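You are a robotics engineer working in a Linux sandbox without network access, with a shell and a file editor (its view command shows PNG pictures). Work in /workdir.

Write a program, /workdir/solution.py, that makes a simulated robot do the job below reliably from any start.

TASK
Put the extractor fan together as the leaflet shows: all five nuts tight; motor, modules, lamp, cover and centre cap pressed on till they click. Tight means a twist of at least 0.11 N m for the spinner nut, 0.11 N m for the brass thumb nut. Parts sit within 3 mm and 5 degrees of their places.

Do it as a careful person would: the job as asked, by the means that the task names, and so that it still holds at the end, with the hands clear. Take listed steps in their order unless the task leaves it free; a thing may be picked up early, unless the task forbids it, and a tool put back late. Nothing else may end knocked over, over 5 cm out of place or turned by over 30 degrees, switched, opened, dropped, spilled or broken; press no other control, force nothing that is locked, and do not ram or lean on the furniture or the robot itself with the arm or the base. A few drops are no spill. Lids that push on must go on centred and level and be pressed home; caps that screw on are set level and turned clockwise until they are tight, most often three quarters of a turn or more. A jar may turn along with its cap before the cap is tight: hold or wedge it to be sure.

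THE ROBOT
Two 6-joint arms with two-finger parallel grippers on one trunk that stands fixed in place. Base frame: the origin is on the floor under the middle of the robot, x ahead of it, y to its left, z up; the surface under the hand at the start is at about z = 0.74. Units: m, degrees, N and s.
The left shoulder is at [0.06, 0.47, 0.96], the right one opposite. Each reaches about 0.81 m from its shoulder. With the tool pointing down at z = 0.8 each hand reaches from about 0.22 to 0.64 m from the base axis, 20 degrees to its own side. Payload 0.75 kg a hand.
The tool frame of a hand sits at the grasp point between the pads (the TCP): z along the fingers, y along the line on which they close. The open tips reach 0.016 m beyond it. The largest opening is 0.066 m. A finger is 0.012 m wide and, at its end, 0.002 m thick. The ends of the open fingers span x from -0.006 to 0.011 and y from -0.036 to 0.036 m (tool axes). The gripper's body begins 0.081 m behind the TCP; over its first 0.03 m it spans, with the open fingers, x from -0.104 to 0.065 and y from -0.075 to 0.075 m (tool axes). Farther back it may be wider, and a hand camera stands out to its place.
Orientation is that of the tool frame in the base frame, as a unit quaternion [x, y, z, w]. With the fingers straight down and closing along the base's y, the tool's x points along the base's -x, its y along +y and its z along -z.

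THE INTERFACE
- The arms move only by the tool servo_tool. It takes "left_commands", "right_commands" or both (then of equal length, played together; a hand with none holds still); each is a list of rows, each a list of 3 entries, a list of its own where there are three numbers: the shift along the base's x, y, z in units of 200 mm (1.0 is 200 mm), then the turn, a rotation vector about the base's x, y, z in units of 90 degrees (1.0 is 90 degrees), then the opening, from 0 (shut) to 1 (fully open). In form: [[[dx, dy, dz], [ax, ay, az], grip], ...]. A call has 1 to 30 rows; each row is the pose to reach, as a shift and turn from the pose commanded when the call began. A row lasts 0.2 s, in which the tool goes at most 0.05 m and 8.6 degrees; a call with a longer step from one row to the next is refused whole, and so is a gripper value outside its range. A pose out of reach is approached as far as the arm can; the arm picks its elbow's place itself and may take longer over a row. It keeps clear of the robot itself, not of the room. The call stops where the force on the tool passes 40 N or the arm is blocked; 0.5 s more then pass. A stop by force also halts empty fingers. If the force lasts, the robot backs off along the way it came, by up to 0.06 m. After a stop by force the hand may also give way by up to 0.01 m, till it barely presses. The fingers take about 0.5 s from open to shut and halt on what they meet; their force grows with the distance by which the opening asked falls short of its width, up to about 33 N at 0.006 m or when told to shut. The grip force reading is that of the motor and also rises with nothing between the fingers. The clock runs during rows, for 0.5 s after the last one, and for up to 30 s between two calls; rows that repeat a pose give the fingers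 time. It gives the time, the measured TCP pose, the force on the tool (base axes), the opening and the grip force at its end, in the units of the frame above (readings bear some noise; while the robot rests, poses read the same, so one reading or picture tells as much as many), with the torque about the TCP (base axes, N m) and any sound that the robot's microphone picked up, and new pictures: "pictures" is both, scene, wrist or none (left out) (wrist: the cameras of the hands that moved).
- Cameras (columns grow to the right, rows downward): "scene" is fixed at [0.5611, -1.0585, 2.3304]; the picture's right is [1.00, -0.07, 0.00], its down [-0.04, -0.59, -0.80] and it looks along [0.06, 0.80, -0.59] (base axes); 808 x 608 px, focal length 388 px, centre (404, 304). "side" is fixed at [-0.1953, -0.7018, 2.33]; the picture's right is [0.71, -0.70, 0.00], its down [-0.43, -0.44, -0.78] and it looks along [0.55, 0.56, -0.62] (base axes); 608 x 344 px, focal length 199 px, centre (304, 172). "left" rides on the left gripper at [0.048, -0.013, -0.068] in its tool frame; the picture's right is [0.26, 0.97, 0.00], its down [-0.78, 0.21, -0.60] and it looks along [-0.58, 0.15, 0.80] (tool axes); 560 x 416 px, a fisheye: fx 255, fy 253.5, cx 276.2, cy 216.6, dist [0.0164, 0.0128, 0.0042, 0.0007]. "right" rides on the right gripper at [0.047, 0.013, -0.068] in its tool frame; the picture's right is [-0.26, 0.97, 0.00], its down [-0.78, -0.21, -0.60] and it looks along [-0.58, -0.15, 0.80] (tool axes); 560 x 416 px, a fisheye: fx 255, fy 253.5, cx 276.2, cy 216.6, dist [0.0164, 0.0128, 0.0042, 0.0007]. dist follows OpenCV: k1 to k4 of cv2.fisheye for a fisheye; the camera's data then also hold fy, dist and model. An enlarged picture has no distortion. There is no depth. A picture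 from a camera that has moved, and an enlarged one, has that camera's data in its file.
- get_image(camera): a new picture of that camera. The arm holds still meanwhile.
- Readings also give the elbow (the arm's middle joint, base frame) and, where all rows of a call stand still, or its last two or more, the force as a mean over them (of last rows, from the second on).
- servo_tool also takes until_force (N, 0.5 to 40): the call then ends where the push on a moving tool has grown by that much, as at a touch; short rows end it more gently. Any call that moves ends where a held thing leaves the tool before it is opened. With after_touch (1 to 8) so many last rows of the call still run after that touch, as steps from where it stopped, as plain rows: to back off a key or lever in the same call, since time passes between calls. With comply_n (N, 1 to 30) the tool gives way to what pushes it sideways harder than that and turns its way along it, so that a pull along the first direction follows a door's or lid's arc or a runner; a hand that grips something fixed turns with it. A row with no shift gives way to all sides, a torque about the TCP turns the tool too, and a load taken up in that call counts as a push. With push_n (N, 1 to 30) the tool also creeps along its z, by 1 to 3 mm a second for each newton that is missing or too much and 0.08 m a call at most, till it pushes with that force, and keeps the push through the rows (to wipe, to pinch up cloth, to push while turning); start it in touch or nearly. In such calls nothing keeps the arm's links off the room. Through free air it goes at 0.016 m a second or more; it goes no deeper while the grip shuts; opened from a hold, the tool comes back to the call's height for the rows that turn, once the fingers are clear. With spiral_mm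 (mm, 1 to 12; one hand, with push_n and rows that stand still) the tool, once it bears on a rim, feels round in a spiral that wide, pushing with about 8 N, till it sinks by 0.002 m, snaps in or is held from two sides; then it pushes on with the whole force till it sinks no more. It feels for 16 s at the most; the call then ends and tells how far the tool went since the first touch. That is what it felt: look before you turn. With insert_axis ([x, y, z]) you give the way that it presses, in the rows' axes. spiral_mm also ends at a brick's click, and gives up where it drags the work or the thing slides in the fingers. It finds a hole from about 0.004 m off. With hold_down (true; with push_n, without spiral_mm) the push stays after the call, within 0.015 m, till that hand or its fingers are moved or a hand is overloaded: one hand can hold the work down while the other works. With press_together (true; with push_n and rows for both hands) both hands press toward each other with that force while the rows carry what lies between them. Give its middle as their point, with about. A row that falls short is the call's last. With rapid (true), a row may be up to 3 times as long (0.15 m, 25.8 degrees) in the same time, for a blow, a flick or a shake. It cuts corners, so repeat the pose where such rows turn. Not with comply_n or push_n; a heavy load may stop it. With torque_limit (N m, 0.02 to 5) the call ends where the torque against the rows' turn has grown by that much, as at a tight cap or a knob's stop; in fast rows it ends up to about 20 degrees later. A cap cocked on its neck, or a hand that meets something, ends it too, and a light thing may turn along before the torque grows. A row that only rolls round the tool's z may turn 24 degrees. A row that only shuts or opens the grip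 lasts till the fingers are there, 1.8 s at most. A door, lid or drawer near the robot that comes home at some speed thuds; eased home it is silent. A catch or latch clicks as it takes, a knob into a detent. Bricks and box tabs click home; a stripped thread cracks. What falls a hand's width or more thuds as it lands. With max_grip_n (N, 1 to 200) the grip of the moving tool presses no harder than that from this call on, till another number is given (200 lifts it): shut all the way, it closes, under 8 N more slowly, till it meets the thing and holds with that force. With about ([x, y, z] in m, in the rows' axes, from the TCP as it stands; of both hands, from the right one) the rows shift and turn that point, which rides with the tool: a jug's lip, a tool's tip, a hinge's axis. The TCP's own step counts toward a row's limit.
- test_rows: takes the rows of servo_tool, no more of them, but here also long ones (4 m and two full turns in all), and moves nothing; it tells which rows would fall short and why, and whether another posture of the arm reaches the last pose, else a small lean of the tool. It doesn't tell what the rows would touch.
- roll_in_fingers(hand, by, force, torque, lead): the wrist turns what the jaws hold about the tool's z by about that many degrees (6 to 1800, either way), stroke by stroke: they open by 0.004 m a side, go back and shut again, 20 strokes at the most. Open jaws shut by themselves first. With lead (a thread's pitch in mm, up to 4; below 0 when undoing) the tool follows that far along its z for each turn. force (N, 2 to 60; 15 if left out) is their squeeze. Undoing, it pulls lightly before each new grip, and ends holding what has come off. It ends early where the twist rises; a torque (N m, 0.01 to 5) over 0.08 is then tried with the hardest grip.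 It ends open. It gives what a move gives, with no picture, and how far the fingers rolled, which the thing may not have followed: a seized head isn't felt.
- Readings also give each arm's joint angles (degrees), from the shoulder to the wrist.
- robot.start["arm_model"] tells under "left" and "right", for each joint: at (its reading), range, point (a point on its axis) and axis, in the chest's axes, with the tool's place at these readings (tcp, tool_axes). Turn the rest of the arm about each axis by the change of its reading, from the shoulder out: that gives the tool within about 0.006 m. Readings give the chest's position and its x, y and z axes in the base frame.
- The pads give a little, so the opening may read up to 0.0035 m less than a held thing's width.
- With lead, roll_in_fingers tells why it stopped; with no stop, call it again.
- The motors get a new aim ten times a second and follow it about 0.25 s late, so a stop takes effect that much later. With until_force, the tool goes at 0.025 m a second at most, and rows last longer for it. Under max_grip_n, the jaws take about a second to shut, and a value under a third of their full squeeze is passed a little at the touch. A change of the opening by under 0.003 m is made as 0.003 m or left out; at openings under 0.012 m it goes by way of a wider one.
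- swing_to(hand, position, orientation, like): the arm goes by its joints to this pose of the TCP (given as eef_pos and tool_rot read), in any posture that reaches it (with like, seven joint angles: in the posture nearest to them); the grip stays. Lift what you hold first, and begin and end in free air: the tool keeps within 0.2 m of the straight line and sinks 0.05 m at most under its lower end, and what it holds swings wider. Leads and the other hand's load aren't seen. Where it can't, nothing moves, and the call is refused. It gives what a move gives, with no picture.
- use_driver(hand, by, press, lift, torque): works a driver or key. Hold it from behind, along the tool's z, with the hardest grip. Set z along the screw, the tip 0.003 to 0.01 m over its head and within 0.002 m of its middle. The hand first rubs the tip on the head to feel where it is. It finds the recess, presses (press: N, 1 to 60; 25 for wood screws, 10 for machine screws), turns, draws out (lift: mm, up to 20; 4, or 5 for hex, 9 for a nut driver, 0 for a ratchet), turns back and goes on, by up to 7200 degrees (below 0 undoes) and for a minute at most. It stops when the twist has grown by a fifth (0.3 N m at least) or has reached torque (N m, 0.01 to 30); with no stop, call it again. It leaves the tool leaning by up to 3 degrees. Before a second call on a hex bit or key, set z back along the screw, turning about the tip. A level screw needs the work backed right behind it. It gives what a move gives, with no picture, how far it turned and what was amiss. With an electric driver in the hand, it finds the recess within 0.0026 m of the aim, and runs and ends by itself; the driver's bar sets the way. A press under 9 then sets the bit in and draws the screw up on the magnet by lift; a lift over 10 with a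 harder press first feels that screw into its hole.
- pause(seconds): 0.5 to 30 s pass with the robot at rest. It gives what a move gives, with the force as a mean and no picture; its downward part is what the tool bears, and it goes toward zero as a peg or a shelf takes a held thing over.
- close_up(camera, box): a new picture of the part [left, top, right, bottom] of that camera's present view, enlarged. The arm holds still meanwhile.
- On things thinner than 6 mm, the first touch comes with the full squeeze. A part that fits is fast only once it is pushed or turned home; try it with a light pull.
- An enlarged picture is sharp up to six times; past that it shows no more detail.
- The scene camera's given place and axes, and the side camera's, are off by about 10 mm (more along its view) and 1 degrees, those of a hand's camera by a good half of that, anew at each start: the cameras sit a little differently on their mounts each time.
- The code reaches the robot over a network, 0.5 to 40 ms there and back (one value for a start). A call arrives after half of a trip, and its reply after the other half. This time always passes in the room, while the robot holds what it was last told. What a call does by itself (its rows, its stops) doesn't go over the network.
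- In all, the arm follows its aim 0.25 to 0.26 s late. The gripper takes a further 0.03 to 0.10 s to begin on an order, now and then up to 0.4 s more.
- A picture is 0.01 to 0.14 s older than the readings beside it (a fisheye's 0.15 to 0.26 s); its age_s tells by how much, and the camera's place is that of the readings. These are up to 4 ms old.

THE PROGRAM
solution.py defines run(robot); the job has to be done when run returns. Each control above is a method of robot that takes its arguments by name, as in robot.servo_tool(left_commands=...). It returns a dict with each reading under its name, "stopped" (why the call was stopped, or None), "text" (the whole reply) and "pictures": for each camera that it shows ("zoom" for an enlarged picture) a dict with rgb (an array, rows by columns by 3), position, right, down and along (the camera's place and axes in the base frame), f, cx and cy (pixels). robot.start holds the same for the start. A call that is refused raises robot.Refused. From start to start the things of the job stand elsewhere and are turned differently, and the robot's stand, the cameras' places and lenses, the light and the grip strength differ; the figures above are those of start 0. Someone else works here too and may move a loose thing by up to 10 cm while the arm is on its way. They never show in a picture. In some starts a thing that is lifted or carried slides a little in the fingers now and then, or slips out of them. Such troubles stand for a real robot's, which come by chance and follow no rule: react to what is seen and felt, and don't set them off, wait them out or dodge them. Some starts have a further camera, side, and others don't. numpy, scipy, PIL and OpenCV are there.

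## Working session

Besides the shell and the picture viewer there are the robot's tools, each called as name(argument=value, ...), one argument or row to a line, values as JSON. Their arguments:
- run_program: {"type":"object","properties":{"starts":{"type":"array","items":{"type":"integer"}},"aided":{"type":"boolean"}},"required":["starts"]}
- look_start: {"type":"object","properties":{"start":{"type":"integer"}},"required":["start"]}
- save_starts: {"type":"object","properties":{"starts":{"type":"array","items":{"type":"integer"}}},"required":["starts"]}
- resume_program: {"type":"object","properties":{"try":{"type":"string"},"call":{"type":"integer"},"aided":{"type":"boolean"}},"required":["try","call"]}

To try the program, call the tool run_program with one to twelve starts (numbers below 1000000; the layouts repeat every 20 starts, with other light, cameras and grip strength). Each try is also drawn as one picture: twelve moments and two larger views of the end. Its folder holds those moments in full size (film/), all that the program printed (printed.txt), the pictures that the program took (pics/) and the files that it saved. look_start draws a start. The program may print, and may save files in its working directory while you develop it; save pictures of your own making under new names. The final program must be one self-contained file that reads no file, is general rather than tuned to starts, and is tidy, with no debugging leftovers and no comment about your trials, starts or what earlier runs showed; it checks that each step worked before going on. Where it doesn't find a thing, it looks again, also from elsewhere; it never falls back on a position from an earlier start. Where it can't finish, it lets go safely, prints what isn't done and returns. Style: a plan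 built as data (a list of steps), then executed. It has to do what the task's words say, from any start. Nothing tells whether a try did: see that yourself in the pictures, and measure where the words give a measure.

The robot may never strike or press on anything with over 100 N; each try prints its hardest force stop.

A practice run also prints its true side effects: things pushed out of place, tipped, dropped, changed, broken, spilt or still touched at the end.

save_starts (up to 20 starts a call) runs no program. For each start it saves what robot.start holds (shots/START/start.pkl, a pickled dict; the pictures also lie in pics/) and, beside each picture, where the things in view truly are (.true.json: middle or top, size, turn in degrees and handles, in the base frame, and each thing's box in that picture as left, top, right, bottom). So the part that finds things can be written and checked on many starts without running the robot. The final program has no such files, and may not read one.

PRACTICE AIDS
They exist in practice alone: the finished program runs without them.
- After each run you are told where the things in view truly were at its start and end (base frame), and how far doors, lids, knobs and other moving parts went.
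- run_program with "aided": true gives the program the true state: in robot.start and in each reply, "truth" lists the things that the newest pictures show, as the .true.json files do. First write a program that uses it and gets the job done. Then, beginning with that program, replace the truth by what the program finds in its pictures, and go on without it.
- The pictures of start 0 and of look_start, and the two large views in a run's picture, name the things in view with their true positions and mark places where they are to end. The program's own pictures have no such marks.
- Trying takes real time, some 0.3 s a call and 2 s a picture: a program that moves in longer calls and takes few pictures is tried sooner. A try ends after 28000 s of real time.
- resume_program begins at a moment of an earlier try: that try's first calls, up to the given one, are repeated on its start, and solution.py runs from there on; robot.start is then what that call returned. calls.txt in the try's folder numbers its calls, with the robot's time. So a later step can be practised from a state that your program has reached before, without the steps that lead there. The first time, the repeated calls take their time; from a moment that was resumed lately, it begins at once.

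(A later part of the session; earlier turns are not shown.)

```bash
cd /workdir; ls; ls runs | tail -20; wc -l src/* dev/*; for s in 2; do cut -c1-220 runs/049_start$s/log.txt | head -300; done
```

```text
__pycache__
dev
pics
runs
shots
solution.py
src
start0
t_list.py
044_start0
044_start4
045_start1
045_start10
045_start11
045_start14
045_start15
045_start16
045_start18
045_start2
045_start6
045_start9
046_start0
046_start1
047_start0
048_start0
049_start10
049_start11
049_start14
049_start2
    122 src/s1_geometry.py
    280 src/s2_models.py
     65 src/s2_parts.py
    198 src/s3_vision.py
    212 src/s4_arm.py
    226 src/s5_motion.py
    111 src/s5b_find.py
    282 src/s6_bench.py
    121 src/s7_hands.py
    525 src/s8_fitter.py
     49 src/s9_plan.py
      0 dev/__pycache__
     18 dev/a7.py
     33 dev/a8.py
      9 dev/a9.py
      3 dev/b.sh
      2 dev/cal0.pkl
     12 dev/cal0.py
  12507 dev/col.pkl
     18 dev/d1.py
     11 dev/d2.py
     10 dev/d3.py
     13 dev/d4.py
     18 dev/d5.py
     20 dev/d6.py
     11 dev/e1.py
     17 dev/e10.py
     16 dev/e11.py
     11 dev/e12.py
     11 dev/e13.py
     10 dev/e14.py
      4 dev/e15.py
      8 dev/e16.py
      5 dev/e17.py
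      7 dev/e18.py
     13 dev/e19.py
     25 dev/e2.py
      7 dev/e20.py
      4 dev/e21.py
      4 dev/e22.py
     43 dev/e23.py
     16 dev/e24.py
     23 dev/e3.py
     16 dev/e4.py
     27 dev/e5.py
     31 dev/e6.py
      8 dev/e7.py
     37 dev/e8.py
      9 dev/e9.py
      8 dev/ed.py
    109 dev/h.py
      9 dev/io_.py
     37 dev/kin.py
   2191 dev/lib.py
     18 dev/m_f.py
     40 dev/m_g.py
     28 dev/m_h.py
     52 dev/m_p.py
     22 dev/m_q.py
     75 dev/m_r.py
     26 dev/m_s.py
    146 dev/mfit.py
      2 dev/mk.sh
     64 dev/mock.py
     12 dev/mont.py
     22 dev/q.py
      2 dev/r.py
     17 dev/sv.py
     26 dev/t1.py
     11 dev/t2.py
     35 dev/t3.py
     34 dev/t4.py
     10 dev/v.py
    189 dev/x.py
     61 dev/xlib.py
  18474 total
   2    2 == 0 calibrate the left arm (real 1 s, cpu 1)
   6   10   fingers 0.73
   8   11   fingers 0.66
  10   12   search housing 0.66 [398.2 149.5 742.8] L2 h-10
  12   18   housing 0.71 [-3.6 -1.4  0.3] [-0.  -0.2  0.3]
  14   22   housing 0.67 [-0.5 -2.3  0.3] [-0.2  0.  -0.1]
  16   27   housing 0.68 [ 0.6 -0.1  0.6] [ 0.1 -0.2 -0. ]
  18   30   housing 0.67 [ 0.   1.  -0.2] [ 0.3 -0.   0.1]
  20   35   housing 0.67 [-0.2  0.7 -0.9] [-0.1 -0.1  0.1]
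  20   35   cal [382.8 133.6 740. ] L0 h-8 [2.8 1.2 3.1 1.7 1.8 2.4]
  22   39   housing 0.67 [0.1 0.4 0.1] [0.1 0.2 0. ]
  22   39   cal [382.8 133.6 740. ] L0 h-8 [2.7 1.4 3.7 1.5 1.1 3.1 1.7]
  22   39 ## done: calibrate the left arm
  22   39 == 1 find the leaflet (real 43 s, cpu 6)
  25   46   flat 0.50 [695.3 172.8 740. ] L0 h-1
  25   46 ## done: find the leaflet
  25   46 == 2 find the left board (real 49 s, cpu 6)
  27   49   flat 0.48 [414.4 408.2 740. ] L0 h90
  27   49 ## done: find the left board
  27   49 == 3 calibrate the right arm (real 53 s, cpu 7)
  31   58   fingers 0.76
  33   60   fingers 0.71
  35   61   search housing 0.65 [397.7 121.2 732.1] L4 h-5
  37   66   housing 0.64 [ 2.  -1.6 -0.7] [-0.1 -0.1 -0.2]
  39   70   housing 0.66 [-0.6 -0.1  0.1] [-0.2  0.1  0.3]
  41   76   housing 0.65 [-1.1 -0.2 -1.1] [ 0.1  0.1 -0. ]
  43   79   housing 0.68 [1.8 0.2 1.8] [-0.3 -0.7 -0.3]
  45   85   housing 0.65 [-0.9 -0.3 -0.6] [0.1 0.1 0.1]
  45   85   cal [378.9 145.8 740. ] L0 h-6 [ 2.2  3.7  2.4 10.5  2.1  2.6]
  47   88   housing 0.68 [ 0.6 -0.2  0.1] [-0.2 -0.2 -0. ]
  47   88   cal [378.9 146.1 740. ] L0 h-6 [ 1.7  3.5  3.3 10.9  2.5  2.5  2.6]
  47   88   cal [383.  133.7 740. ] L0 h-8 [ 1.6  3.4  3.4 10.9  2.5  2.7  2.8]
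  47   88 ## done: calibrate the right arm
  47   88 == 4 find the right board (real 94 s, cpu 12)
  49   92   flat 0.47 [ 405.5 -239.8  740. ] L0 h86
  49   92 ## done: find the right board
  49   92 == 5 find the parts (real 98 s, cpu 12)
  52   96   scores motor 0.53 impel 0.68 spinn 0.00 lamp 0.00 humid 0.00 timer 0.00 termi 0.37 grill 0.63 thumb 0.64 thumb 0.38 thumb 0.00 thumb 0.00 centr 0.00
  54  104   scores motor 0.53 impel 0.68 spinn 0.71 lamp 0.00 humid 0.00 timer 0.00 termi 0.41 grill 0.63 thumb 0.70 thumb 0.64 thumb 0.56 thumb 0.39 centr 0.00
  56  114   scores motor 0.53 impel 0.68 spinn 0.71 lamp 0.00 humid 0.00 timer 0.00 termi 0.41 grill 0.77 thumb 0.71 thumb 0.70 thumb 0.56 thumb 0.39 centr 0.00
  58  119   scores motor 0.53 impel 0.68 spinn 0.71 lamp 0.00 humid 0.00 timer 0.00 termi 0.41 grill 0.77 thumb 0.72 thumb 0.70 thumb 0.56 thumb 0.39 centr 0.00
  60  126   scores motor 0.53 impel 0.68 spinn 0.71 lamp 0.00 humid 0.00 timer 0.00 termi 0.41 grill 0.77 thumb 0.72 thumb 0.70 thumb 0.56 thumb 0.39 centr 0.00
  62  129   scores motor 0.53 impel 0.68 spinn 0.71 lamp 0.00 humid 0.00 timer 0.00 termi 0.51 grill 0.77 thumb 0.72 thumb 0.70 thumb 0.56 thumb 0.39 centr 0.00
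  65  141   scores motor 0.53 impel 0.68 spinn 0.71 lamp 0.67 humid 1.03 timer 0.00 termi 0.79 grill 0.77 thumb 0.76 thumb 0.72 thumb 0.70 thumb 0.56 centr 0.64
  67  147   scores motor 0.53 impel 0.68 spinn 0.71 lamp 0.67 humid 1.03 timer 0.52 termi 0.79 grill 0.77 thumb 0.76 thumb 0.72 thumb 0.70 thumb 0.56 centr 0.64
  69  152   scores motor 0.53 impel 0.68 spinn 0.71 lamp 0.67 humid 1.03 timer 0.52 termi 0.79 grill 0.77 thumb 0.76 thumb 0.72 thumb 0.70 thumb 0.56 centr 0.64
  71  156   scores motor 0.53 impel 0.68 spinn 0.71 lamp 0.67 humid 1.03 timer 0.52 termi 0.79 grill 0.77 thumb 0.76 thumb 0.72 thumb 0.70 thumb 0.56 centr 0.64
  73  159   scores motor 0.53 impel 0.68 spinn 0.71 lamp 0.67 humid 1.03 timer 0.52 termi 0.79 grill 0.77 thumb 0.76 thumb 0.72 thumb 0.70 thumb 0.56 centr 0.64
  75  164   scores motor 0.53 impel 0.68 spinn 0.71 lamp 0.67 humid 1.03 timer 0.52 termi 0.79 grill 0.77 thumb 0.76 thumb 0.72 thumb 0.70 thumb 0.56 centr 0.65
  75  164   part motor [300.1 279.  748.7] L0 h-0
  75  164   part impeller [346.8 523.4 747.4] L0 h6
  75  164   part spinner nut [453.4 277.3 748.4] L0 h0
  75  164   part lamp [ 356.2 -164.7  747.7] L0 h-0
  75  164   part humidity sensor [ 407.3 -213.   747.9] L0 h1
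  75  164   part timer [ 311.4 -401.6  769.6] L172 h116
  75  164   part terminal cover [ 302.6 -282.1  751.4] L3 h93
  75  164   part grille [510.1 540.4 747.5] L0 h2
  75  164   part thumb nut [ 522.7 -343.5  747.3] L0 h0
  75  164   part thumb nut [310.  383.4 747.5] L0 h0
  75  164   part thumb nut [513.3 268.8 745.3] L34 h-1
  75  164   part thumb nut [614.7 324.2 792. ] L0 h-0
  75  164   part centre cap [ 548.6 -102.4  745.7] L21 h179
  75  164 ## done: find the parts
  75  164 == 6 bring the housing within reach (real 191 s, cpu 50)
  78  176   housing 0.67 [ 0.1 -0.5  0.1] [ 0.   0.  -0.3]
  84  183    settle True [-0.4 -0.1  0.7] F 2.0 n 5
  85  184   grab miss [ 0.5 -1.3  0.7] w 3.4
  90  195   housing 0.68 [-0.1 -2.3  0.1] [-0.  -0.   5.9]
  90  195   dragged left [383.  133.7 740. ] L0 h-8 -> [383.   73.7 740. ] L0 h-128 got [382.2  77.4 740.1] L0 h-121 hold [21.6 -0.  63. ] pitch 0
  92  198   housing 0.67 [ 0.4  0.4 -0. ] [ 0.  0. -0.]
  96  203    settle True [ 1.1 -0.2 -0.8] F 4.4 n 3
  97  205   grab miss [ 0.8 -0.4 -0.6] w 3.8
 102  214   housing 0.67 [ 2.  -1.3  0.1] [-0.  -0.   6.8]
 102  214   dragged left [382.2  77.4 740. ] L0 h-121 -> [337.2   2.4 740. ] L0 h179 got [339.9   7.5 740.1] L0 h-174 hold [21.6 -0.  63. ] pitch 0
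 104  217   housing 0.67 [0.3 0.6 0.1] [ 0. -0.  0.]
 108  222    settle True [-0.3 -0.8 -0.3] F 3.7 n 3
 109  223   grab miss [-0.1 -0.7 -0.3] w 3.4
 114  230   housing 0.68 [ 0.6 -2.9  0. ] [-0. -0.  9.]
 114  230   dragged left [339.9   7.5 740. ] L0 h-174 -> [339.9   7.5 740. ] L0 h176 got [338.8   9.7 740. ] L0 h-174 hold [21.6 -0.  63. ] pitch 0
 116  232   housing 0.66 [-0.1  0.4  0.2] [ 0.  0. -0.]
 119  236    settle True [ 0.1 -0.5  0.3] F 3.3 n 2
 120  238   grab miss [-0.2 -0.1  0.4] w 3.8
 125  244   housing 0.68 [ 0.4 -2.6  0.1] [-0.  -0.   8.3]
 125  244   dragged left [338.8   9.7 740. ] L0 h-174 -> [338.8   9.7 740. ] L0 h176 got [337.7  12.  740.1] L0 h-175 hold [21.6 -0.  63. ] pitch 0
 127  247   housing 0.66 [ 0.1  0.2 -0.1] [ 0.  -0.1  0.1]
 130  251    settle True [ 0.3 -0.3 -0.8] F 3.9 n 2
 131  252   grab miss [ 0.  -0.4 -0.7] w 3.8
 136  258   housing 0.69 [ 0.3 -2.4  0. ] [ 0.  -0.1  6.4]
 136  258   dragged left [337.7  12.  740. ] L0 h-175 -> [337.7  -3.  740. ] L0 h175 got [340.3   0.5 740. ] L0 h-178 hold [21.6 -0.  63. ] pitch 0
 136  258 ## done: bring the housing within reach
 136  258 == 7 press the motor in (real 294 s, cpu 58)
 136  258   hold left pitch 0 lean 0 w 40.0  0.1s
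 138  262   loose motor 0.56 (other way 0.20) [300.2 279.7 749.4] L0 h-0 moved [0.2 0.7 0.7]
 138  262   hold left pitch 0 lean 0 w 40.0  0.1s
 143  268    settle True [ 0.2 -0.1  0.3] F 3.6 n 4
 144  270   grab miss [ 0.  -0.2  0.4] w 39.1
 146  274   housing 0.55 [-0.3 -0.1  0.1] [ 0.   0.1 -0.2]
 146  274   held 0.63 [-0.3 -0.1 30.4] L0.1 slid [-0.1 -0.1 -0.2] [-0.1  0.   0. ] w 39.1
 151  280    settle True [ 0.6 -0.1 -2.3] F 0.5 n 4
 163  291    descend [-0.6  1.   4.1] F 7.5/9.5 n 12
 165  292    descend [-0.6  1.1 -1.6] F 9.9/9.5 n 2
 165  292   inserted [ 0.9 -0.9  1.6] L0 h0
 169  296    > servo_tool snap 
 169  296   press True F 19.7 moved [ 0.6 -0.8 -1.7]
 172  300 ## done: press the motor in
 172  300 == 8 put the impeller on (real 350 s, cpu 60)
 172  300   hold left pitch 0 lean 0 w 34.0  0.1s
 174  306   loose impeller 0.69 (other way 0.00) [346.  522.3 747.9] L0 h6 moved [-0.6 -1.   0.5]
 174  306   hold left pitch 0 lean 0 w 34.0  0.1s
 178  311    settle True [ 0.8 -0.1 -0.5] F 4.1 n 3
 179  312   grab miss [-0.6 -0.8 -0.2] w 33.1
 181  318   housing 0.55 [-0.4  1.7  0. ] [ 0.  -0.1  0.1]
 181  318   held 0.39 [-0.6 -0.4 31.3] L0.8 slid [-1.2 -0.3  0.6] [0.5 0.6 1.2] w 32.3
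 187  324    settle True [-0.2 -0.5 -1.6] F 2.3 n 5
 196  333    descend [-0.5  0.4  5.9] F 2.8/9.5 n 9
 201  337    descend [-0.5 -0.5  0.1] F 10.3/9.5 n 5
 201  337   inserted [-0.2  0.7 -0.1] L1 h-0
 204  340   housing 0.60 [-0.4 -0.9 -0.1] [0. 0. 0.]
 204  340   seated 0.70 [ 0.6 -0.1 -0.5] L0 h11
 204  340 ## done: put the impeller on
 204  340 == 9 tighten the spinner nut (real 395 s, cpu 62)
 204  340   hold left pitch 0 lean 0 w 24.0  0.1s
 206  344   loose spinner nut 0.67 (other way 0.38) [453.1 277.3 749.3] L0 h-0 moved [-0.3  0.   0.9]
 206  344   hold left pitch 0 lean 0 w 24.0  0.1s
 210  349    settle True [ 1.1  0.3 -0.6] F 4.1 n 3
 211  351   grab miss [-0.6  0.9 -0.2] w 22.8
 213  358       . servo [ 1.9 -2.2 26.3] aim [ -76.6 -128.4   30.4] L0.6 roll -153 w 22.4 F [-9.7 16.3  0.7] M -0.02 sag [ 0.  -1.1 -0.5  0.   0.1 -0.2]
 214  358       . close [ 1.9 -2.2 26.3] aim [ 5.  -4.9 15.7] L0.6 roll -153 w 22.4 F [-9.7 16.3  0.7] M -0.02 sag [ 0.1 -1.4 -0.6  0.1 -0.1  0.2]
 214  358   housing 0.64 [0.3 0.7 0.2] [-0.  -0.2 -0. ]
 214  358   held 0.61 [-1.7  0.  19.9] L0.3 slid [-2.8  0.1  0.2] [ 0.1 -0.3 -0. ] w 22.4
 215  360       . servo [-1.9  3.4 21.6] aim [ 4.9 -5.7 15.6] L0.2 roll -153 w 22.4 F [-13.8  20.1   0.6] M -0.03 sag [ 0.1 -1.4 -0.6  0.1 -0.1  0.2]
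 216  361       . servo [-0.5  3.  17.3] aim [-1.1  4.4 15.5] L0.0 roll -153 w 22.4 F [ 4.2 -5.2  4.9] M 0.02 sag [ 0.  -1.7  0.4  0.1 -0.6  0.1]
 217  362       . servo [0.9 0.5 9.9] aim [1.9 0.7 6.8] L0.8 roll -153 w 22.4 F [-9.7 15.3 -0.9] M 0.03 sag [ 0.  -1.7  0.4  0.1 -0.6  0.1]
 218  363       . servo [-0.4  0.9  7.3] aim [ 0.5 -1.7  2.8] L0.5 roll -153 w 22.4 F [ 6.1 -9.4  3. ] M -0.07 sag [ 0.  -1.7  0.4  0.1 -0.6  0.1]
 218  363    settle False [-0.1 -0.8  1.6] F 3.0 n 3
 219  364       . servo [-0.4  0.9  7.1] aim [-0.6 -0.6  2.5] L0.5 roll -153 w 22.4 F [-4.7  4.8  2. ] M -0.04 sag [ 0.  -1.7  0.4  0.1 -0.6  0.1]
 220  364       . servo [-0.8  1.4  7. ] aim [-0.6 -0.4  0.5] L0.3 roll -153 w 22.4 F [-3.9  5.   3.6] M -0.03 sag [ 0.  -1.7  0.4  0.1 -0.6  0.1]
 221  365       . servo [-0.5  1.4  6.4] aim [-0.5 -0.3 -1.5] L0.4 roll -153 w 22.4 F [-7.4 12.2  4.3] M 0.02 sag [ 0.  -1.7  0.4  0.1 -0.6  0.1]
 222  366       . servo [-0.6  1.5  6.4] aim [-0.5 -0.3 -3.5] L0.4 roll -153 w 22.4 F [-4.9  5.8  9. ] M 0.02 sag [ 0.  -1.7  0.4  0.1 -0.6  0.1]
 223  367       . servo [-0.7  1.6  6.3] aim [-0.9 -0.6 -5.5] L0.4 roll -152 w 22.4 F [-1.2 -0.8 11.1] M 0.05 sag [ 0.  -1.7  0.4  0.1 -0.6  0.1]
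 223  367    descend [-0.4 -0.1 -5.9] F 11.1/9.5 n 5
 223  367   inserted [-0.3 -0.3  5.9] L0 h-0
 224  368       . servo [-0.3  1.5  6.3] aim [-0.6 -0.6 -7.6] L0.3 roll -152 w 22.4 F [ 12.2 -18.2   5.9] M 0.01 sag [ 0.  -1.7  0.4  0.1 -0.6  0.1]
 225  369       . servo [-0.4  1.7  6.3] aim [-0.4  1.7  6.3] L0.6 roll -152 w 22.4 F [  7.2 -11.6  11.3] M 0.02 sag [ 0.  -1.7  0.4  0.1 -0.6  0.1]
 226  374       . servo [-3.2  3.1  5.3] aim [-0.3  1.4 -3.7] L1.1 roll 159 w 22.4 F [-6.2 10.   0.2] M -0.03 sag [ 0.  -1.7  0.4  0.1 -0.6  0.1]
 226  374    roll False 159 [-3.2  3.1  5.3] F 0.2 w 22.4
 227  375       . servo [-3.2  2.7  5.2] aim [-0.3  1.4 -3.7] L1.1 roll 160 w 22.4 F [ 17.5 -24.9   2. ] M 0.11 sag [ 0.  -1.7  0.4  0.1 -0.6  0.1]
 228  376       . servo [-1.2 -0.5  4.4] aim [0.  0.  4.5] L0.2 roll 160 w 31.5 F [ 3.  -3.6 -0.4] M 0.03 sag [ 0.  -1.7  0.4  0.1 -0.6  0.1]
 229  380       . servo [0.  0.7 4.1] aim [0.  0.  4.5] L0.3 roll -159 w 31.5 F [  7.8 -11.9   0.7] M 0.00 sag [ 0.  -1.7  0.4  0.1 -0.6  0.1]
 230  381       . servo [-0.  -1.3  3.1] aim [0.  0.  4.5] L0.0 roll -160 w 22.4 F [-8.7 11.   0.3] M -0.02 sag [ 0.  -1.7  0.4  0.1 -0.6  0.1]
 231  381       . servo [-0.1 -1.1  2.9] aim [0.  0.  4.5] L0.2 roll -160 w 22.4 F [  7.7 -10.3  11.9] M 0.00 sag [ 0.  -1.7  0.4  0.1 -0.6  0.1]
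 232  387       . servo [ 0.4 -0.   1. ] aim [ 0.1 -0.3 -5.5] L0.4 roll 159 w 22.0 F [-2.8  4.4  6.5] M 0.01 sag [ 0.  -1.7  0.4  0.1 -0.6  0.1]
 232  387    roll False 159 [ 0.4 -0.   1. ] F 6.5 w 22.0
 233  388       . servo [ 0.8 -0.7  1.3] aim [ 0.1 -0.3 -5.5] L0.1 roll 160 w 22.0 F [-6.8 11.5 -0.1] M 0.04 sag [ 0.  -1.7  0.4  0.1 -0.6  0.1]
 234  388       . servo [ 1.2 -2.3  1.5] aim [0.  0.  3.6] L0.3 roll 160 w 31.9 F [-7.8 12.9 -1.2] M 0.01 sag [ 0.  -1.7  0.4  0.1 -0.6  0.1]
 235  392       . servo [ 0.5 -0.8  2.8] aim [0.  0.  3.6] L0.2 roll -159 w 31.9 F [-6.3  9.1 -1.6] M 0.01 sag [ 0.  -1.7  0.4  0.1 -0.6  0.1]
 236  394       . servo [-0.1 -1.   2.9] aim [0.  0.  3.6] L0.1 roll -160 w 22.4 F [-6.6  8.7  0. ] M 0.00 sag [ 0.  -1.7  0.4  0.1 -0.6  0.1]
 237  394       . servo [-0.4 -0.5  2.8] aim [0.  0.  3.6] L0.3 roll -160 w 22.4 F [ 1.5 -4.6  9.3] M 0.03 sag [ 0.  -1.7  0.4  0.1 -0.6  0.1]
 238  400       . servo [0.2 0.5 1.5] aim [ 0.1 -0.3 -6.4] L0.7 roll 159 w 22.4 F [-4.1  7.1  4.2] M 0.01 sag [ 0.  -1.7  0.4  0.1 -0.6  0.1]
 238  400    roll False 159 [0.2 0.5 1.5] F 4.2 w 22.4
 239  400       . servo [ 1.4 -1.8  2. ] aim [ 0.1 -0.3 -6.4] L0.0 roll 160 w 22.4 F [-14.5  21.6   0.7] M 0.04 sag [ 0.  -1.7  0.4  0.1 -0.6  0.1]
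 240  401       . servo [ 0.5 -0.8  3.3] aim [0.  0.  2.7] L0.2 roll 160 w 31.2 F [-11.4  15.1  -2.2] M 0.00 sag [ 0.  -1.7  0.4  0.1 -0.6  0.1]
 241  405       . servo [0.2 0.2 5.2] aim [0.  0.  2.7] L0.4 roll -160 w 31.2 F [ 1.5 -2.7  1.6] M -0.02 sag [ 0.  -1.7  0.4  0.1 -0.6  0.1]
 242  406       . servo [-0.1  0.4  5.1] aim [0.  0.  2.7] L0.5 roll -160 w 22.4 F [  6.1 -10.1   4.4] M 0.00 sag [ 0.  -1.7  0.4  0.1 -0.6  0.1]
 243  407       . servo [-0.4  0.7  4.9] aim [0.  0.  2.7] L0.7 roll -160 w 22.4 F [ 5.7 -8.  15.2] M 0.07 sag [ 0.  -1.7  0.4  0.1 -0.6  0.1]
 244  411       . servo [-3.1  1.8  3.9] aim [ 0.1 -0.3 -7.3] L1.4 roll 159 w 22.4 F [-6.6 12.2  3.3] M -0.01 sag [ 0.  -1.7  0.4  0.1 -0.6  0.1]
 244  411    roll False 159 [-3.1  1.8  3.9] F 3.3 w 22.4
 245  412       . servo [-1.7 -0.4  3.6] aim [ 0.1 -0.3 -7.3] L0.7 roll 160 w 22.4 F [-7.1 12.3  0.5] M 0.06 sag [ 0.  -1.7  0.4  0.1 -0.6  0.1]
 246  412       . servo [-0.5 -1.2  4.8] aim [0.  0.  1.8] L0.3 roll 160 w 31.5 F [-11.3  16.8  -1.2] M 0.00 sag [ 0.  -1.7  0.4  0.1 -0.6  0.1]
 247  414       . servo [-0.8 -0.5  2.2] aim [0.  0.  1.8] L0.3 roll 160 w 31.5 F [-10.3  13.9   2. ] M -0.01 sag [ 0.  -1.7  0.4  0.1 -0.6  0.1]
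 248  414       . servo [ 0.5 -0.6  3.3] aim [ 0.2 -0.3 -3.9] L0.2 roll 160 w 31.5 F [-10.7  17.5  -1. ] M -0.01 sag [-0.1 -1.4 -0.2  0.1  0.  -0. ]
 249  418       . servo [ 0.6 -0.2  3.3] aim [0.  0.  1.8] L0.1 roll -159 w 31.5 F [-1.6  2.9 -0.4] M -0.08 sag [-0.1 -1.4 -0.2  0.1  0.  -0. ]
 250  420       . servo [-0.3 -0.6  3.3] aim [0.  0.  1.8] L0.0 roll -160 w 22.4 F [-4.8  8.6  0.3] M -0.02 sag [-0.1 -1.4 -0.2  0.1  0.  -0. ]
 251  420       . servo [-0.6  0.1  3.1] aim [0.  0.  1.8] L0.2 roll -160 w 22.4 F [ 0.8 -1.3 10.9] M 0.02 sag [-0.1 -1.4 -0.2  0.1  0.  -0. ]
 252  426       . servo [-2.4  0.9  2.2] aim [ 0.1 -0.3 -8.1] L0.8 roll 159 w 22.4 F [-0.3  3.2  6. ] M 0.00 sag [-0.1 -1.4 -0.2  0.1  0.  -0. ]
 252  426    roll False 159 [-2.4  0.9  2.2] F 6.0 w 22.4
 253  427       . servo [-1.  -1.6  2.1] aim [ 0.1 -0.3 -8.1] L0.1 roll 159 w 22.4 F [-9.6 16.4 -1.1] M -0.02 sag [-0.1 -1.4 -0.2  0.1  0.  -0. ]
 254  428       . servo [-0.5 -1.2  2.2] aim [0. 0. 1.] L0.0 roll 160 w 31.5 F [-5.9  9.9 -0.6] M -0.07 sag [-0.1 -1.4 -0.2  0.1  0.  -0. ]
 255  432       . servo [ 0.4 -0.6  2.4] aim [0. 0. 1.] L0.0 roll -159 w 31.5 F [-2.2  3.4  0.4] M -0.03 sag [-0.1 -1.4 -0.2  0.1  0.  -0. ]
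 256  433       . servo [-0.1 -0.3  2.4] aim [0. 0. 1.] L0.1 roll -160 w 22.8 F [ 5.4 -8.6  2.1] M 0.01 sag [-0.1 -1.4 -0.2  0.1  0.  -0. ]
 257  433       . servo [-0.7  0.   2.4] aim [0. 0. 1.] L0.5 roll -160 w 22.8 F [ 7.3 -8.7 13.9] M 0.01 sag [-0.1 -1.4 -0.2  0.1  0.  -0. ]
 258  440       . servo [-3.6  1.6  1.1] aim [ 0.1 -0.3 -9. ] L1.2 roll 159 w 22.4 F [-7.9 13.7  2.6] M 0.06 sag [-0.1 -1.4 -0.2  0.1  0.  -0. ]
 258  440    roll False 159 [-3.6  1.6  1.1] F 2.6 w 22.4
 259  441       . servo [-1.5 -1.6  1.4] aim [ 0.1 -0.3 -9. ] L0.2 roll 159 w 22.4 F [-7.6 13.1 -0.3] M 0.05 sag [-0.1 -1.4 -0.2  0.1  0.  -0. ]
 260  442       . servo [-0.2 -1.   1. ] aim [0.  0.  0.5] L0.1 roll 159 w 31.5 F [ 3.4 -4.6  0.8] M 0.04 sag [-0.1 -1.4 -0.2  0.1  0.  -0. ]
 261  445       . servo [-0.3  0.2  3.3] aim [0.  0.  0.5] L0.2 roll -159 w 31.5 F [ 4.5 -6.5  1.3] M -0.01 sag [-0.1 -1.4 -0.2  0.1  0.  -0. ]
 262  446       . servo [-0.4  0.3  3.3] aim [0.  0.  0.5] L0.2 roll -160 w 22.4 F [  8.2 -12.4   4.9] M 0.04 sag [-0.1 -1.4 -0.2  0.1  0.  -0. ]
 263  447       . servo [-0.7  0.7  3.1] aim [0.  0.  0.5] L0.6 roll -160 w 22.4 F [  6.3 -10.   13.1] M 0.01 sag [-0.1 -1.4 -0.2  0.1  0.  -0. ]
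 264  452    > servo_tool  stopped in row 13 (left hand): the torque grew by the amount asked; the commanded pose is now the measured one
 264  452       . servo [-9.  -0.6  1.4] aim [ 0.1 -0.3 -9.5] L1.4 roll 101 w 20.5 F [-3.   5.9 -0.6] M -0.18 sag [-0.1 -1.4 -0.2  0.1  0.  -0. ]
 265  453       . swing [-9.  -0.8  1.4] aim [-9.  -0.6  1.4] L1.4 roll 100 w 20.5 F [ 3.  -4.1 -0.7] M 0.13 sag [-0.1 -1.4 -0.2  0.1  0.  -0. ]
 265  453    roll True 100 [-9.  -0.8  1.4] F -0.7 w 20.5
 266  454       . servo [-1.8 -2.7  1.6] aim [-9.  -0.6  1.4] L0.2 roll 101 w 20.1 F [-9.  15.8  0. ] M -0.01 sag [-0.1 -1.4 -0.2  0.1  0.  -0. ]
 267  455       . servo [ 0.2 -1.8  1.8] aim [0.  0.  0.5] L0.2 roll 101 w 31.2 F [-9.7 16.7 -1.5] M -0.04 sag [-0.1 -1.4 -0.2  0.1  0.  -0. ]
 268  458       . servo [0.6 0.5 3.9] aim [0.  0.  0.5] L0.0 roll -159 w 31.2 F [-9.3 13.5 -0.7] M -0.05 sag [-0.1 -1.4 -0.2  0.1  0.  -0. ]
 269  459       . servo [1.9 1.  3.9] aim [0.  0.  0.5] L0.2 roll -160 w 22.8 F [-0.7 -0.4  3.3] M -0.08 sag [-0.1 -1.4 -0.2  0.1  0.  -0. ]
 270  460       . servo [1.4 1.5 3.2] aim [0.  0.  0.5] L0.7 roll -160 w 22.8 F [ 2.5 -5.7 17.5] M 0.00 sag [-0.1 -1.4 -0.2  0.1  0.  -0. ]
 271  464    > servo_tool  stopped in row 10 (left hand): the torque grew by the amount asked; the commanded pose is now the measured one
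 271  464       . servo [4.5 6.1 2. ] aim [  0.1  -0.5 -15.5] L1.4 roll -117 w 22.0 F [-4.8  8.1 -1.5] M -0.17 sag [-0.1 -1.4 -0.2  0.1  0.  -0. ]
 272  465       . swing [4.5 6.2 2. ] aim [4.5 6.1 2. ] L1.3 roll -117 w 22.0 F [ 2.7 -2.3 -1. ] M 0.01 sag [-0.1 -1.4 -0.2  0.1  0.  -0. ]
 272  465    roll True -117 [4.5 6.2 2. ] F -1.0 w 22.0
 273  466       . servo [4.6 6.2 2. ] aim [4.5 6.1 2. ] L1.3 roll -117 w 35.0 F [ 2.5 -4.5 -0.7] M -0.01 sag [-0.1 -1.4 -0.2  0.1  0.  -0. ]
 275  467   housing 0.59 [ 1.6 -0.7 -0.1] [-0.   0.1 -4.4]
 275  467   seated 0.67 [-0.1 -0.   0.3] L0 h-0
 275  467 ## done: tighten the spinner nut
 275  467 == 10 press the lamp in (real 562 s, cpu 64)
 275  467   hold right pitch 10 lean 10 w 14.0  0.1s
 278  476   loose lamp 0.63 (other way 0.23) [ 356.3 -166.3  749.2] L1 h0 moved [ 0.  -1.5  1.4]
 278  476   hold right pitch 10 lean 10 w 14.0  0.2s
 282  481    settle True [ 0.1 -0.1 -0.5] F 4.6 n 3
 283  482   grab miss [-0.2 -0.3 -0.4] w 12.5
 285  488   housing 0.63 [-0.4 -0.1 -0.1] [0.  0.1 0.4]
 285  488   held 0.73 [ 3.8 -0.5 28.4] L7.5 slid [-0.7 -0.4  1.1] [ 0.6 -2.5 -0.1] w 12.5
 290  493    settle False [0.5 1.1 0.7] F 3.5 n 4
 297  499    descend [-0.8 -0.4 -0.4] F 11.0/9.5 n 7
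 297  499   inserted [ 0.5 -0.8  0.4] L0 h-0
 300  502    > servo_tool snap 
 300  502   press True F 18.0 moved [ 0.6  0.8 -1.4]
 303  505 ## done: press the lamp in
 303  505 == 11 press the humidity sensor in (real 609 s, cpu 65)
 303  505   hold right pitch 0 lean 0 w 22.0  0.1s
 305  510   loose humidity sensor 0.88 (other way 0.61) [ 407.3 -213.5  749.3] L1 h2 moved [-0.2 -0.5  1.4]
 305  510   hold right pitch 0 lean 0 w 22.0  0.0s
 308  514    settle True [ 0.9  0.4 -0.3] F 3.7 n 2
 309  515   grab miss [ 1.3  0.2 -0.1] w 20.9
 311  520   housing 0.66 [ 0.1  0.1 -0. ] [0.  0.  0.1]
 311  520   held 0.69 [-0.7 -0.1 31.5] L1.4 slid [ 0.3 -0.1  2.4] [-0.1  1.4 -0. ] w 20.9
 314  523    settle True [ 0.2  0.  -2.4] F 5.0 n 2
 322  530    descend [-0.4 -0.4 -0.8] F 12.4/10.8 n 8
 322  530   inserted [0.4 0.4 0.8] L0 h0
 324  532    > servo_tool snap 
 324  532   press True F 18.8 moved [ 0.5 -0.  -0.1]
 327  535 ## done: press the humidity sensor in
 327  535 == 12 press the timer in (real 654 s, cpu 67)
 327  535   hold right pitch 136 lean 49 w 22.0 relay [ 409.6 -314.   765.9] L90 h180 1.1s
 330  544   loose timer 0.64 (other way 0.30) [ 310.5 -411.1  751.2] L90 h-94 moved [ 1.7  3.4 -4.5]
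 332  546   loose timer 0.68 (other way 0.54) [ 310.  -411.6  751. ] L89 h-94 moved [-0.5 -0.5 -0.1]
 332  546   hold right pitch 90 lean 0 w 34.0 relay [ 403.6 -160.   759.9] L90 h0 2.2s
 334  552   loose timer 0.57 (other way 0.55) [ 309.7 -411.1  750.1] L90 h-95 moved [-0.2  0.4 -1. ]
 334  552   hold right pitch 90 lean 1 w 34.0 relay [ 317.5 -153.   759.9] L90 h150 3.1s
 338  560    settle True [ 0.6  0.2 -0.7] F 6.3 n 3
 339  561   grab miss [-0.4  0.3 -0.7] w 33.1
 345  572    descend [ 0.7 -0.3  0.9] F 11.1/9.6 n 4
 347  575   hold right pitch 52 lean 38 w 34.0 relay [ 389.6 -160.   748.9] L0 h-180 1.3s
 349  580   loose timer 0.66 (other way 0.54) [ 341.3 -166.4  760.4] L90 h-29 moved [0.3 0.2 0.6]
 349  580   hold right pitch 90 lean 0 w 34.0 relay [ 403.6 -160.   759.9] L90 h0 2.5s
 351  586   loose timer 0.66 (other way 0.57) [ 316.3 -152.5  760.2] L89 h151 moved [-0.7  0.2 -0.1]
 351  586   hold right pitch 52 lean 38 w 34.0 relay [ 389.6 -160.   748.9] L0 h-180 1.2s
 353  591   loose timer 0.64 (other way 0.56) [ 341.3 -166.4  760.4] L90 h-29 moved [ 0.6 -0.2  0.1]
 353  591   hold right pitch 90 lean 1 w 34.0 relay [ 403.6 -160.   759.9] L90 h0 3.3s
 355  598   loose timer 0.62 (other way 0.53) [ 316.6 -152.3  760. ] L89 h150 moved [-0.3  0.3 -0.2]
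 355  598   hold right pitch 52 lean 38 w 34.0 relay [ 389.6 -160.   748.9] L0 h-180 1.2s
 357  603   loose timer 0.65 (other way 0.54) [ 341.2 -166.1  760. ] L90 h-29 moved [ 0.3  0.  -0.2]
 357  603   hold right pitch 90 lean 0 w 34.0 relay [ 403.6 -160.   759.9] L90 h0 2.8s
 359  610   loose timer 0.61 (other way 0.51) [ 316.5 -152.3  760.1] L89 h150 moved [-0.4 -0.   0.3]
 359  610   hold right pitch 52 lean 38 w 34.0 relay [ 389.6 -160.   748.9] L0 h-180 1.9s
 361  616   loose timer 0.63 (other way 0.54) [ 341.3 -166.1  760.4] L90 h-28 moved [ 0.4 -0.   0.2]
 361  616   hold right pitch 90 lean 1 w 34.0 relay [ 403.6 -160.   759.9] L90 h0 4.2s
 363  622   loose timer 0.63 (other way 0.55) [ 316.7 -152.5  759.9] L89 h150 moved [-0.3 -0.2 -0.4]
 363  622   hold right pitch 52 lean 38 w 34.0 relay [ 389.6 -160.   748.9] L0 h-180 1.3s
 365  628   loose timer 0.64 (other way 0.44) [ 341.2 -166.5  760.1] L90 h-29 moved [ 0.2 -0.2  0.1]
 365  628   hold right pitch 90 lean 0 w 34.0 relay [ 403.6 -160.   759.9] L90 h0 2.3s
 367  634   loose timer 0.66 (other way 0.57) [ 316.4 -152.5  759.9] L89 h150 moved [-0.5  0.2 -0. ]
 367  634   hold right pitch 52 lean 38 w 34.0 relay [ 389.6 -160.   748.9] L0 h-180 1.8s
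 369  639   loose timer 0.61 (other way 0.53) [ 341.4 -166.3  760.1] L90 h-28 moved [ 0.7 -0.   0.1]
 369  639   hold right pitch 90 lean 1 w 34.0 relay [ 403.6 -160.   759.9] L90 h0 2.7s
 371  646   loose timer 0.60 (other way 0.51) [ 316.4 -152.2  760.1] L89 h150 moved [-0.7  0.3  0.1]
 371  646   hold right pitch 52 lean 38 w 34.0 relay [ 389.6 -160.   748.9] L0 h-180 1.6s
 373  651   loose timer 0.65 (other way 0.54) [ 341.2 -166.3  760.5] L90 h-29 moved [ 0.4 -0.3  0.3]
 373  651   hold right pitch 90 lean 0 w 34.0 relay [ 403.6 -160.   759.9] L90 h0 3.0s
 375  658   loose timer 0.60 (other way 0.52) [ 316.7 -152.2  760.3] L89 h150 moved [-0.2  0.3 -0.2]
 375  658 ## timer: the timer could not be taken; trying again
 379  663   loose timer 0.61 (other way 0.51) [ 317.  -152.1  760. ] L90 h151 moved [ 0.3  0.1 -0.4]
 379  663   hold right pitch 52 lean 38 w 34.0 relay [ 389.6 -160.   748.9] L0 h-180 1.1s
 381  670   loose timer 0.66 (other way 0.53) [ 341.3 -166.2  760.3] L90 h-30 moved [ 0.  -0.2  0.3]
 381  670   hold right pitch 90 lean 1 w 34.0 relay [ 403.6 -160.   759.9] L90 h0 2.5s
 383  676   loose timer 0.61 (other way 0.54) [ 316.4 -152.4  760.1] L89 h150 moved [-0.6 -0.1 -0.1]
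 383  676   hold right pitch 52 lean 38 w 34.0 relay [ 389.6 -160.   748.9] L0 h-180 1.2s
 385  682   loose timer 0.64 (other way 0.56) [ 341.3 -166.5  760.3] L90 h-29 moved [ 0.6 -0.3  0.1]
 385  682   hold right pitch 90 lean 1 w 34.0 relay [ 403.6 -160.   759.9] L90 h0 2.4s
 387  688   loose timer 0.59 (other way 0.50) [ 316.2 -152.4  759.9] L89 h150 moved [-0.8  0.3 -0.3]
 387  688   hold right pitch 52 lean 38 w 34.0 relay [ 389.6 -160.   748.9] L0 h-180 1.0s
 389  693   loose timer 0.63 (other way 0.55) [ 341.3 -166.1  760.6] L90 h-29 moved [0.8 0.1 0.6]
 389  693   hold right pitch 90 lean 1 w 34.0 relay [ 403.6 -160.   759.9] L90 h0 2.6s
 391  700   loose timer 0.58 (other way 0.51) [ 316.4 -152.4  759.9] L89 h149 moved [-0.6 -0.2 -0.6]
 391  700   hold right pitch 52 lean 38 w 34.0 relay [ 389.6 -160.   748.9] L0 h-180 1.2s
 393  705   loose timer 0.65 (other way 0.57) [ 341.3 -166.3  760.3] L90 h-29 moved [ 0.6 -0.1  0.3]
 393  705   hold right pitch 90 lean 1 w 34.0 relay [ 403.6 -160.   759.9] L90 h0 2.4s
 395  711   loose timer 0.59 (other way 0.49) [ 316.4 -152.4  759.9] L89 h150 moved [-0.5  0.2 -0.3]
 395  711   hold right pitch 52 lean 38 w 34.0 relay [ 389.6 -160.   748.9] L0 h-180 1.1s
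 397  716   loose timer 0.65 (other way 0.55) [ 341.3 -166.4  760.3] L90 h-29 moved [ 0.5 -0.3  0.3]
 397  716   hold right pitch 90 lean 1 w 34.0 relay [ 403.6 -160.   759.9] L90 h0 2.8s
 399  723   loose timer 0.60 (other way 0.52) [ 316.7 -152.3  760.1] L89 h150 moved [-0.2  0.3 -0.2]
 399  723   hold right pitch 52 lean 38 w 34.0 relay [ 389.6 -160.   748.9] L0 h-180 1.2s
 401  728   loose timer 0.63 (other way 0.55) [ 341.3 -166.2  760.5] L90 h-29 moved [ 0.3 -0.1  0.4]
 401  728   hold right pitch 90 lean 1 w 34.0 relay [ 403.6 -160.   759.9] L90 h0 2.3s
 403  735   loose timer 0.60 (other way 0.49) [ 316.5 -152.5  759.9] L89 h150 moved [-0.5 -0.1 -0.5]
 403  735   hold right pitch 52 lean 38 w 34.0 relay [ 389.6 -160.   748.9] L0 h-180 1.3s
 405  740   loose timer 0.61 (other way 0.52) [ 341.2 -166.3  760.3] L90 h-28 moved [ 0.3 -0.   0.2]
 405  740   hold right pitch 90 lean 1 w 34.0 relay [ 403.6 -160.   759.9] L90 h0 2.1swc: dev/__pycache__: Is a directory
```

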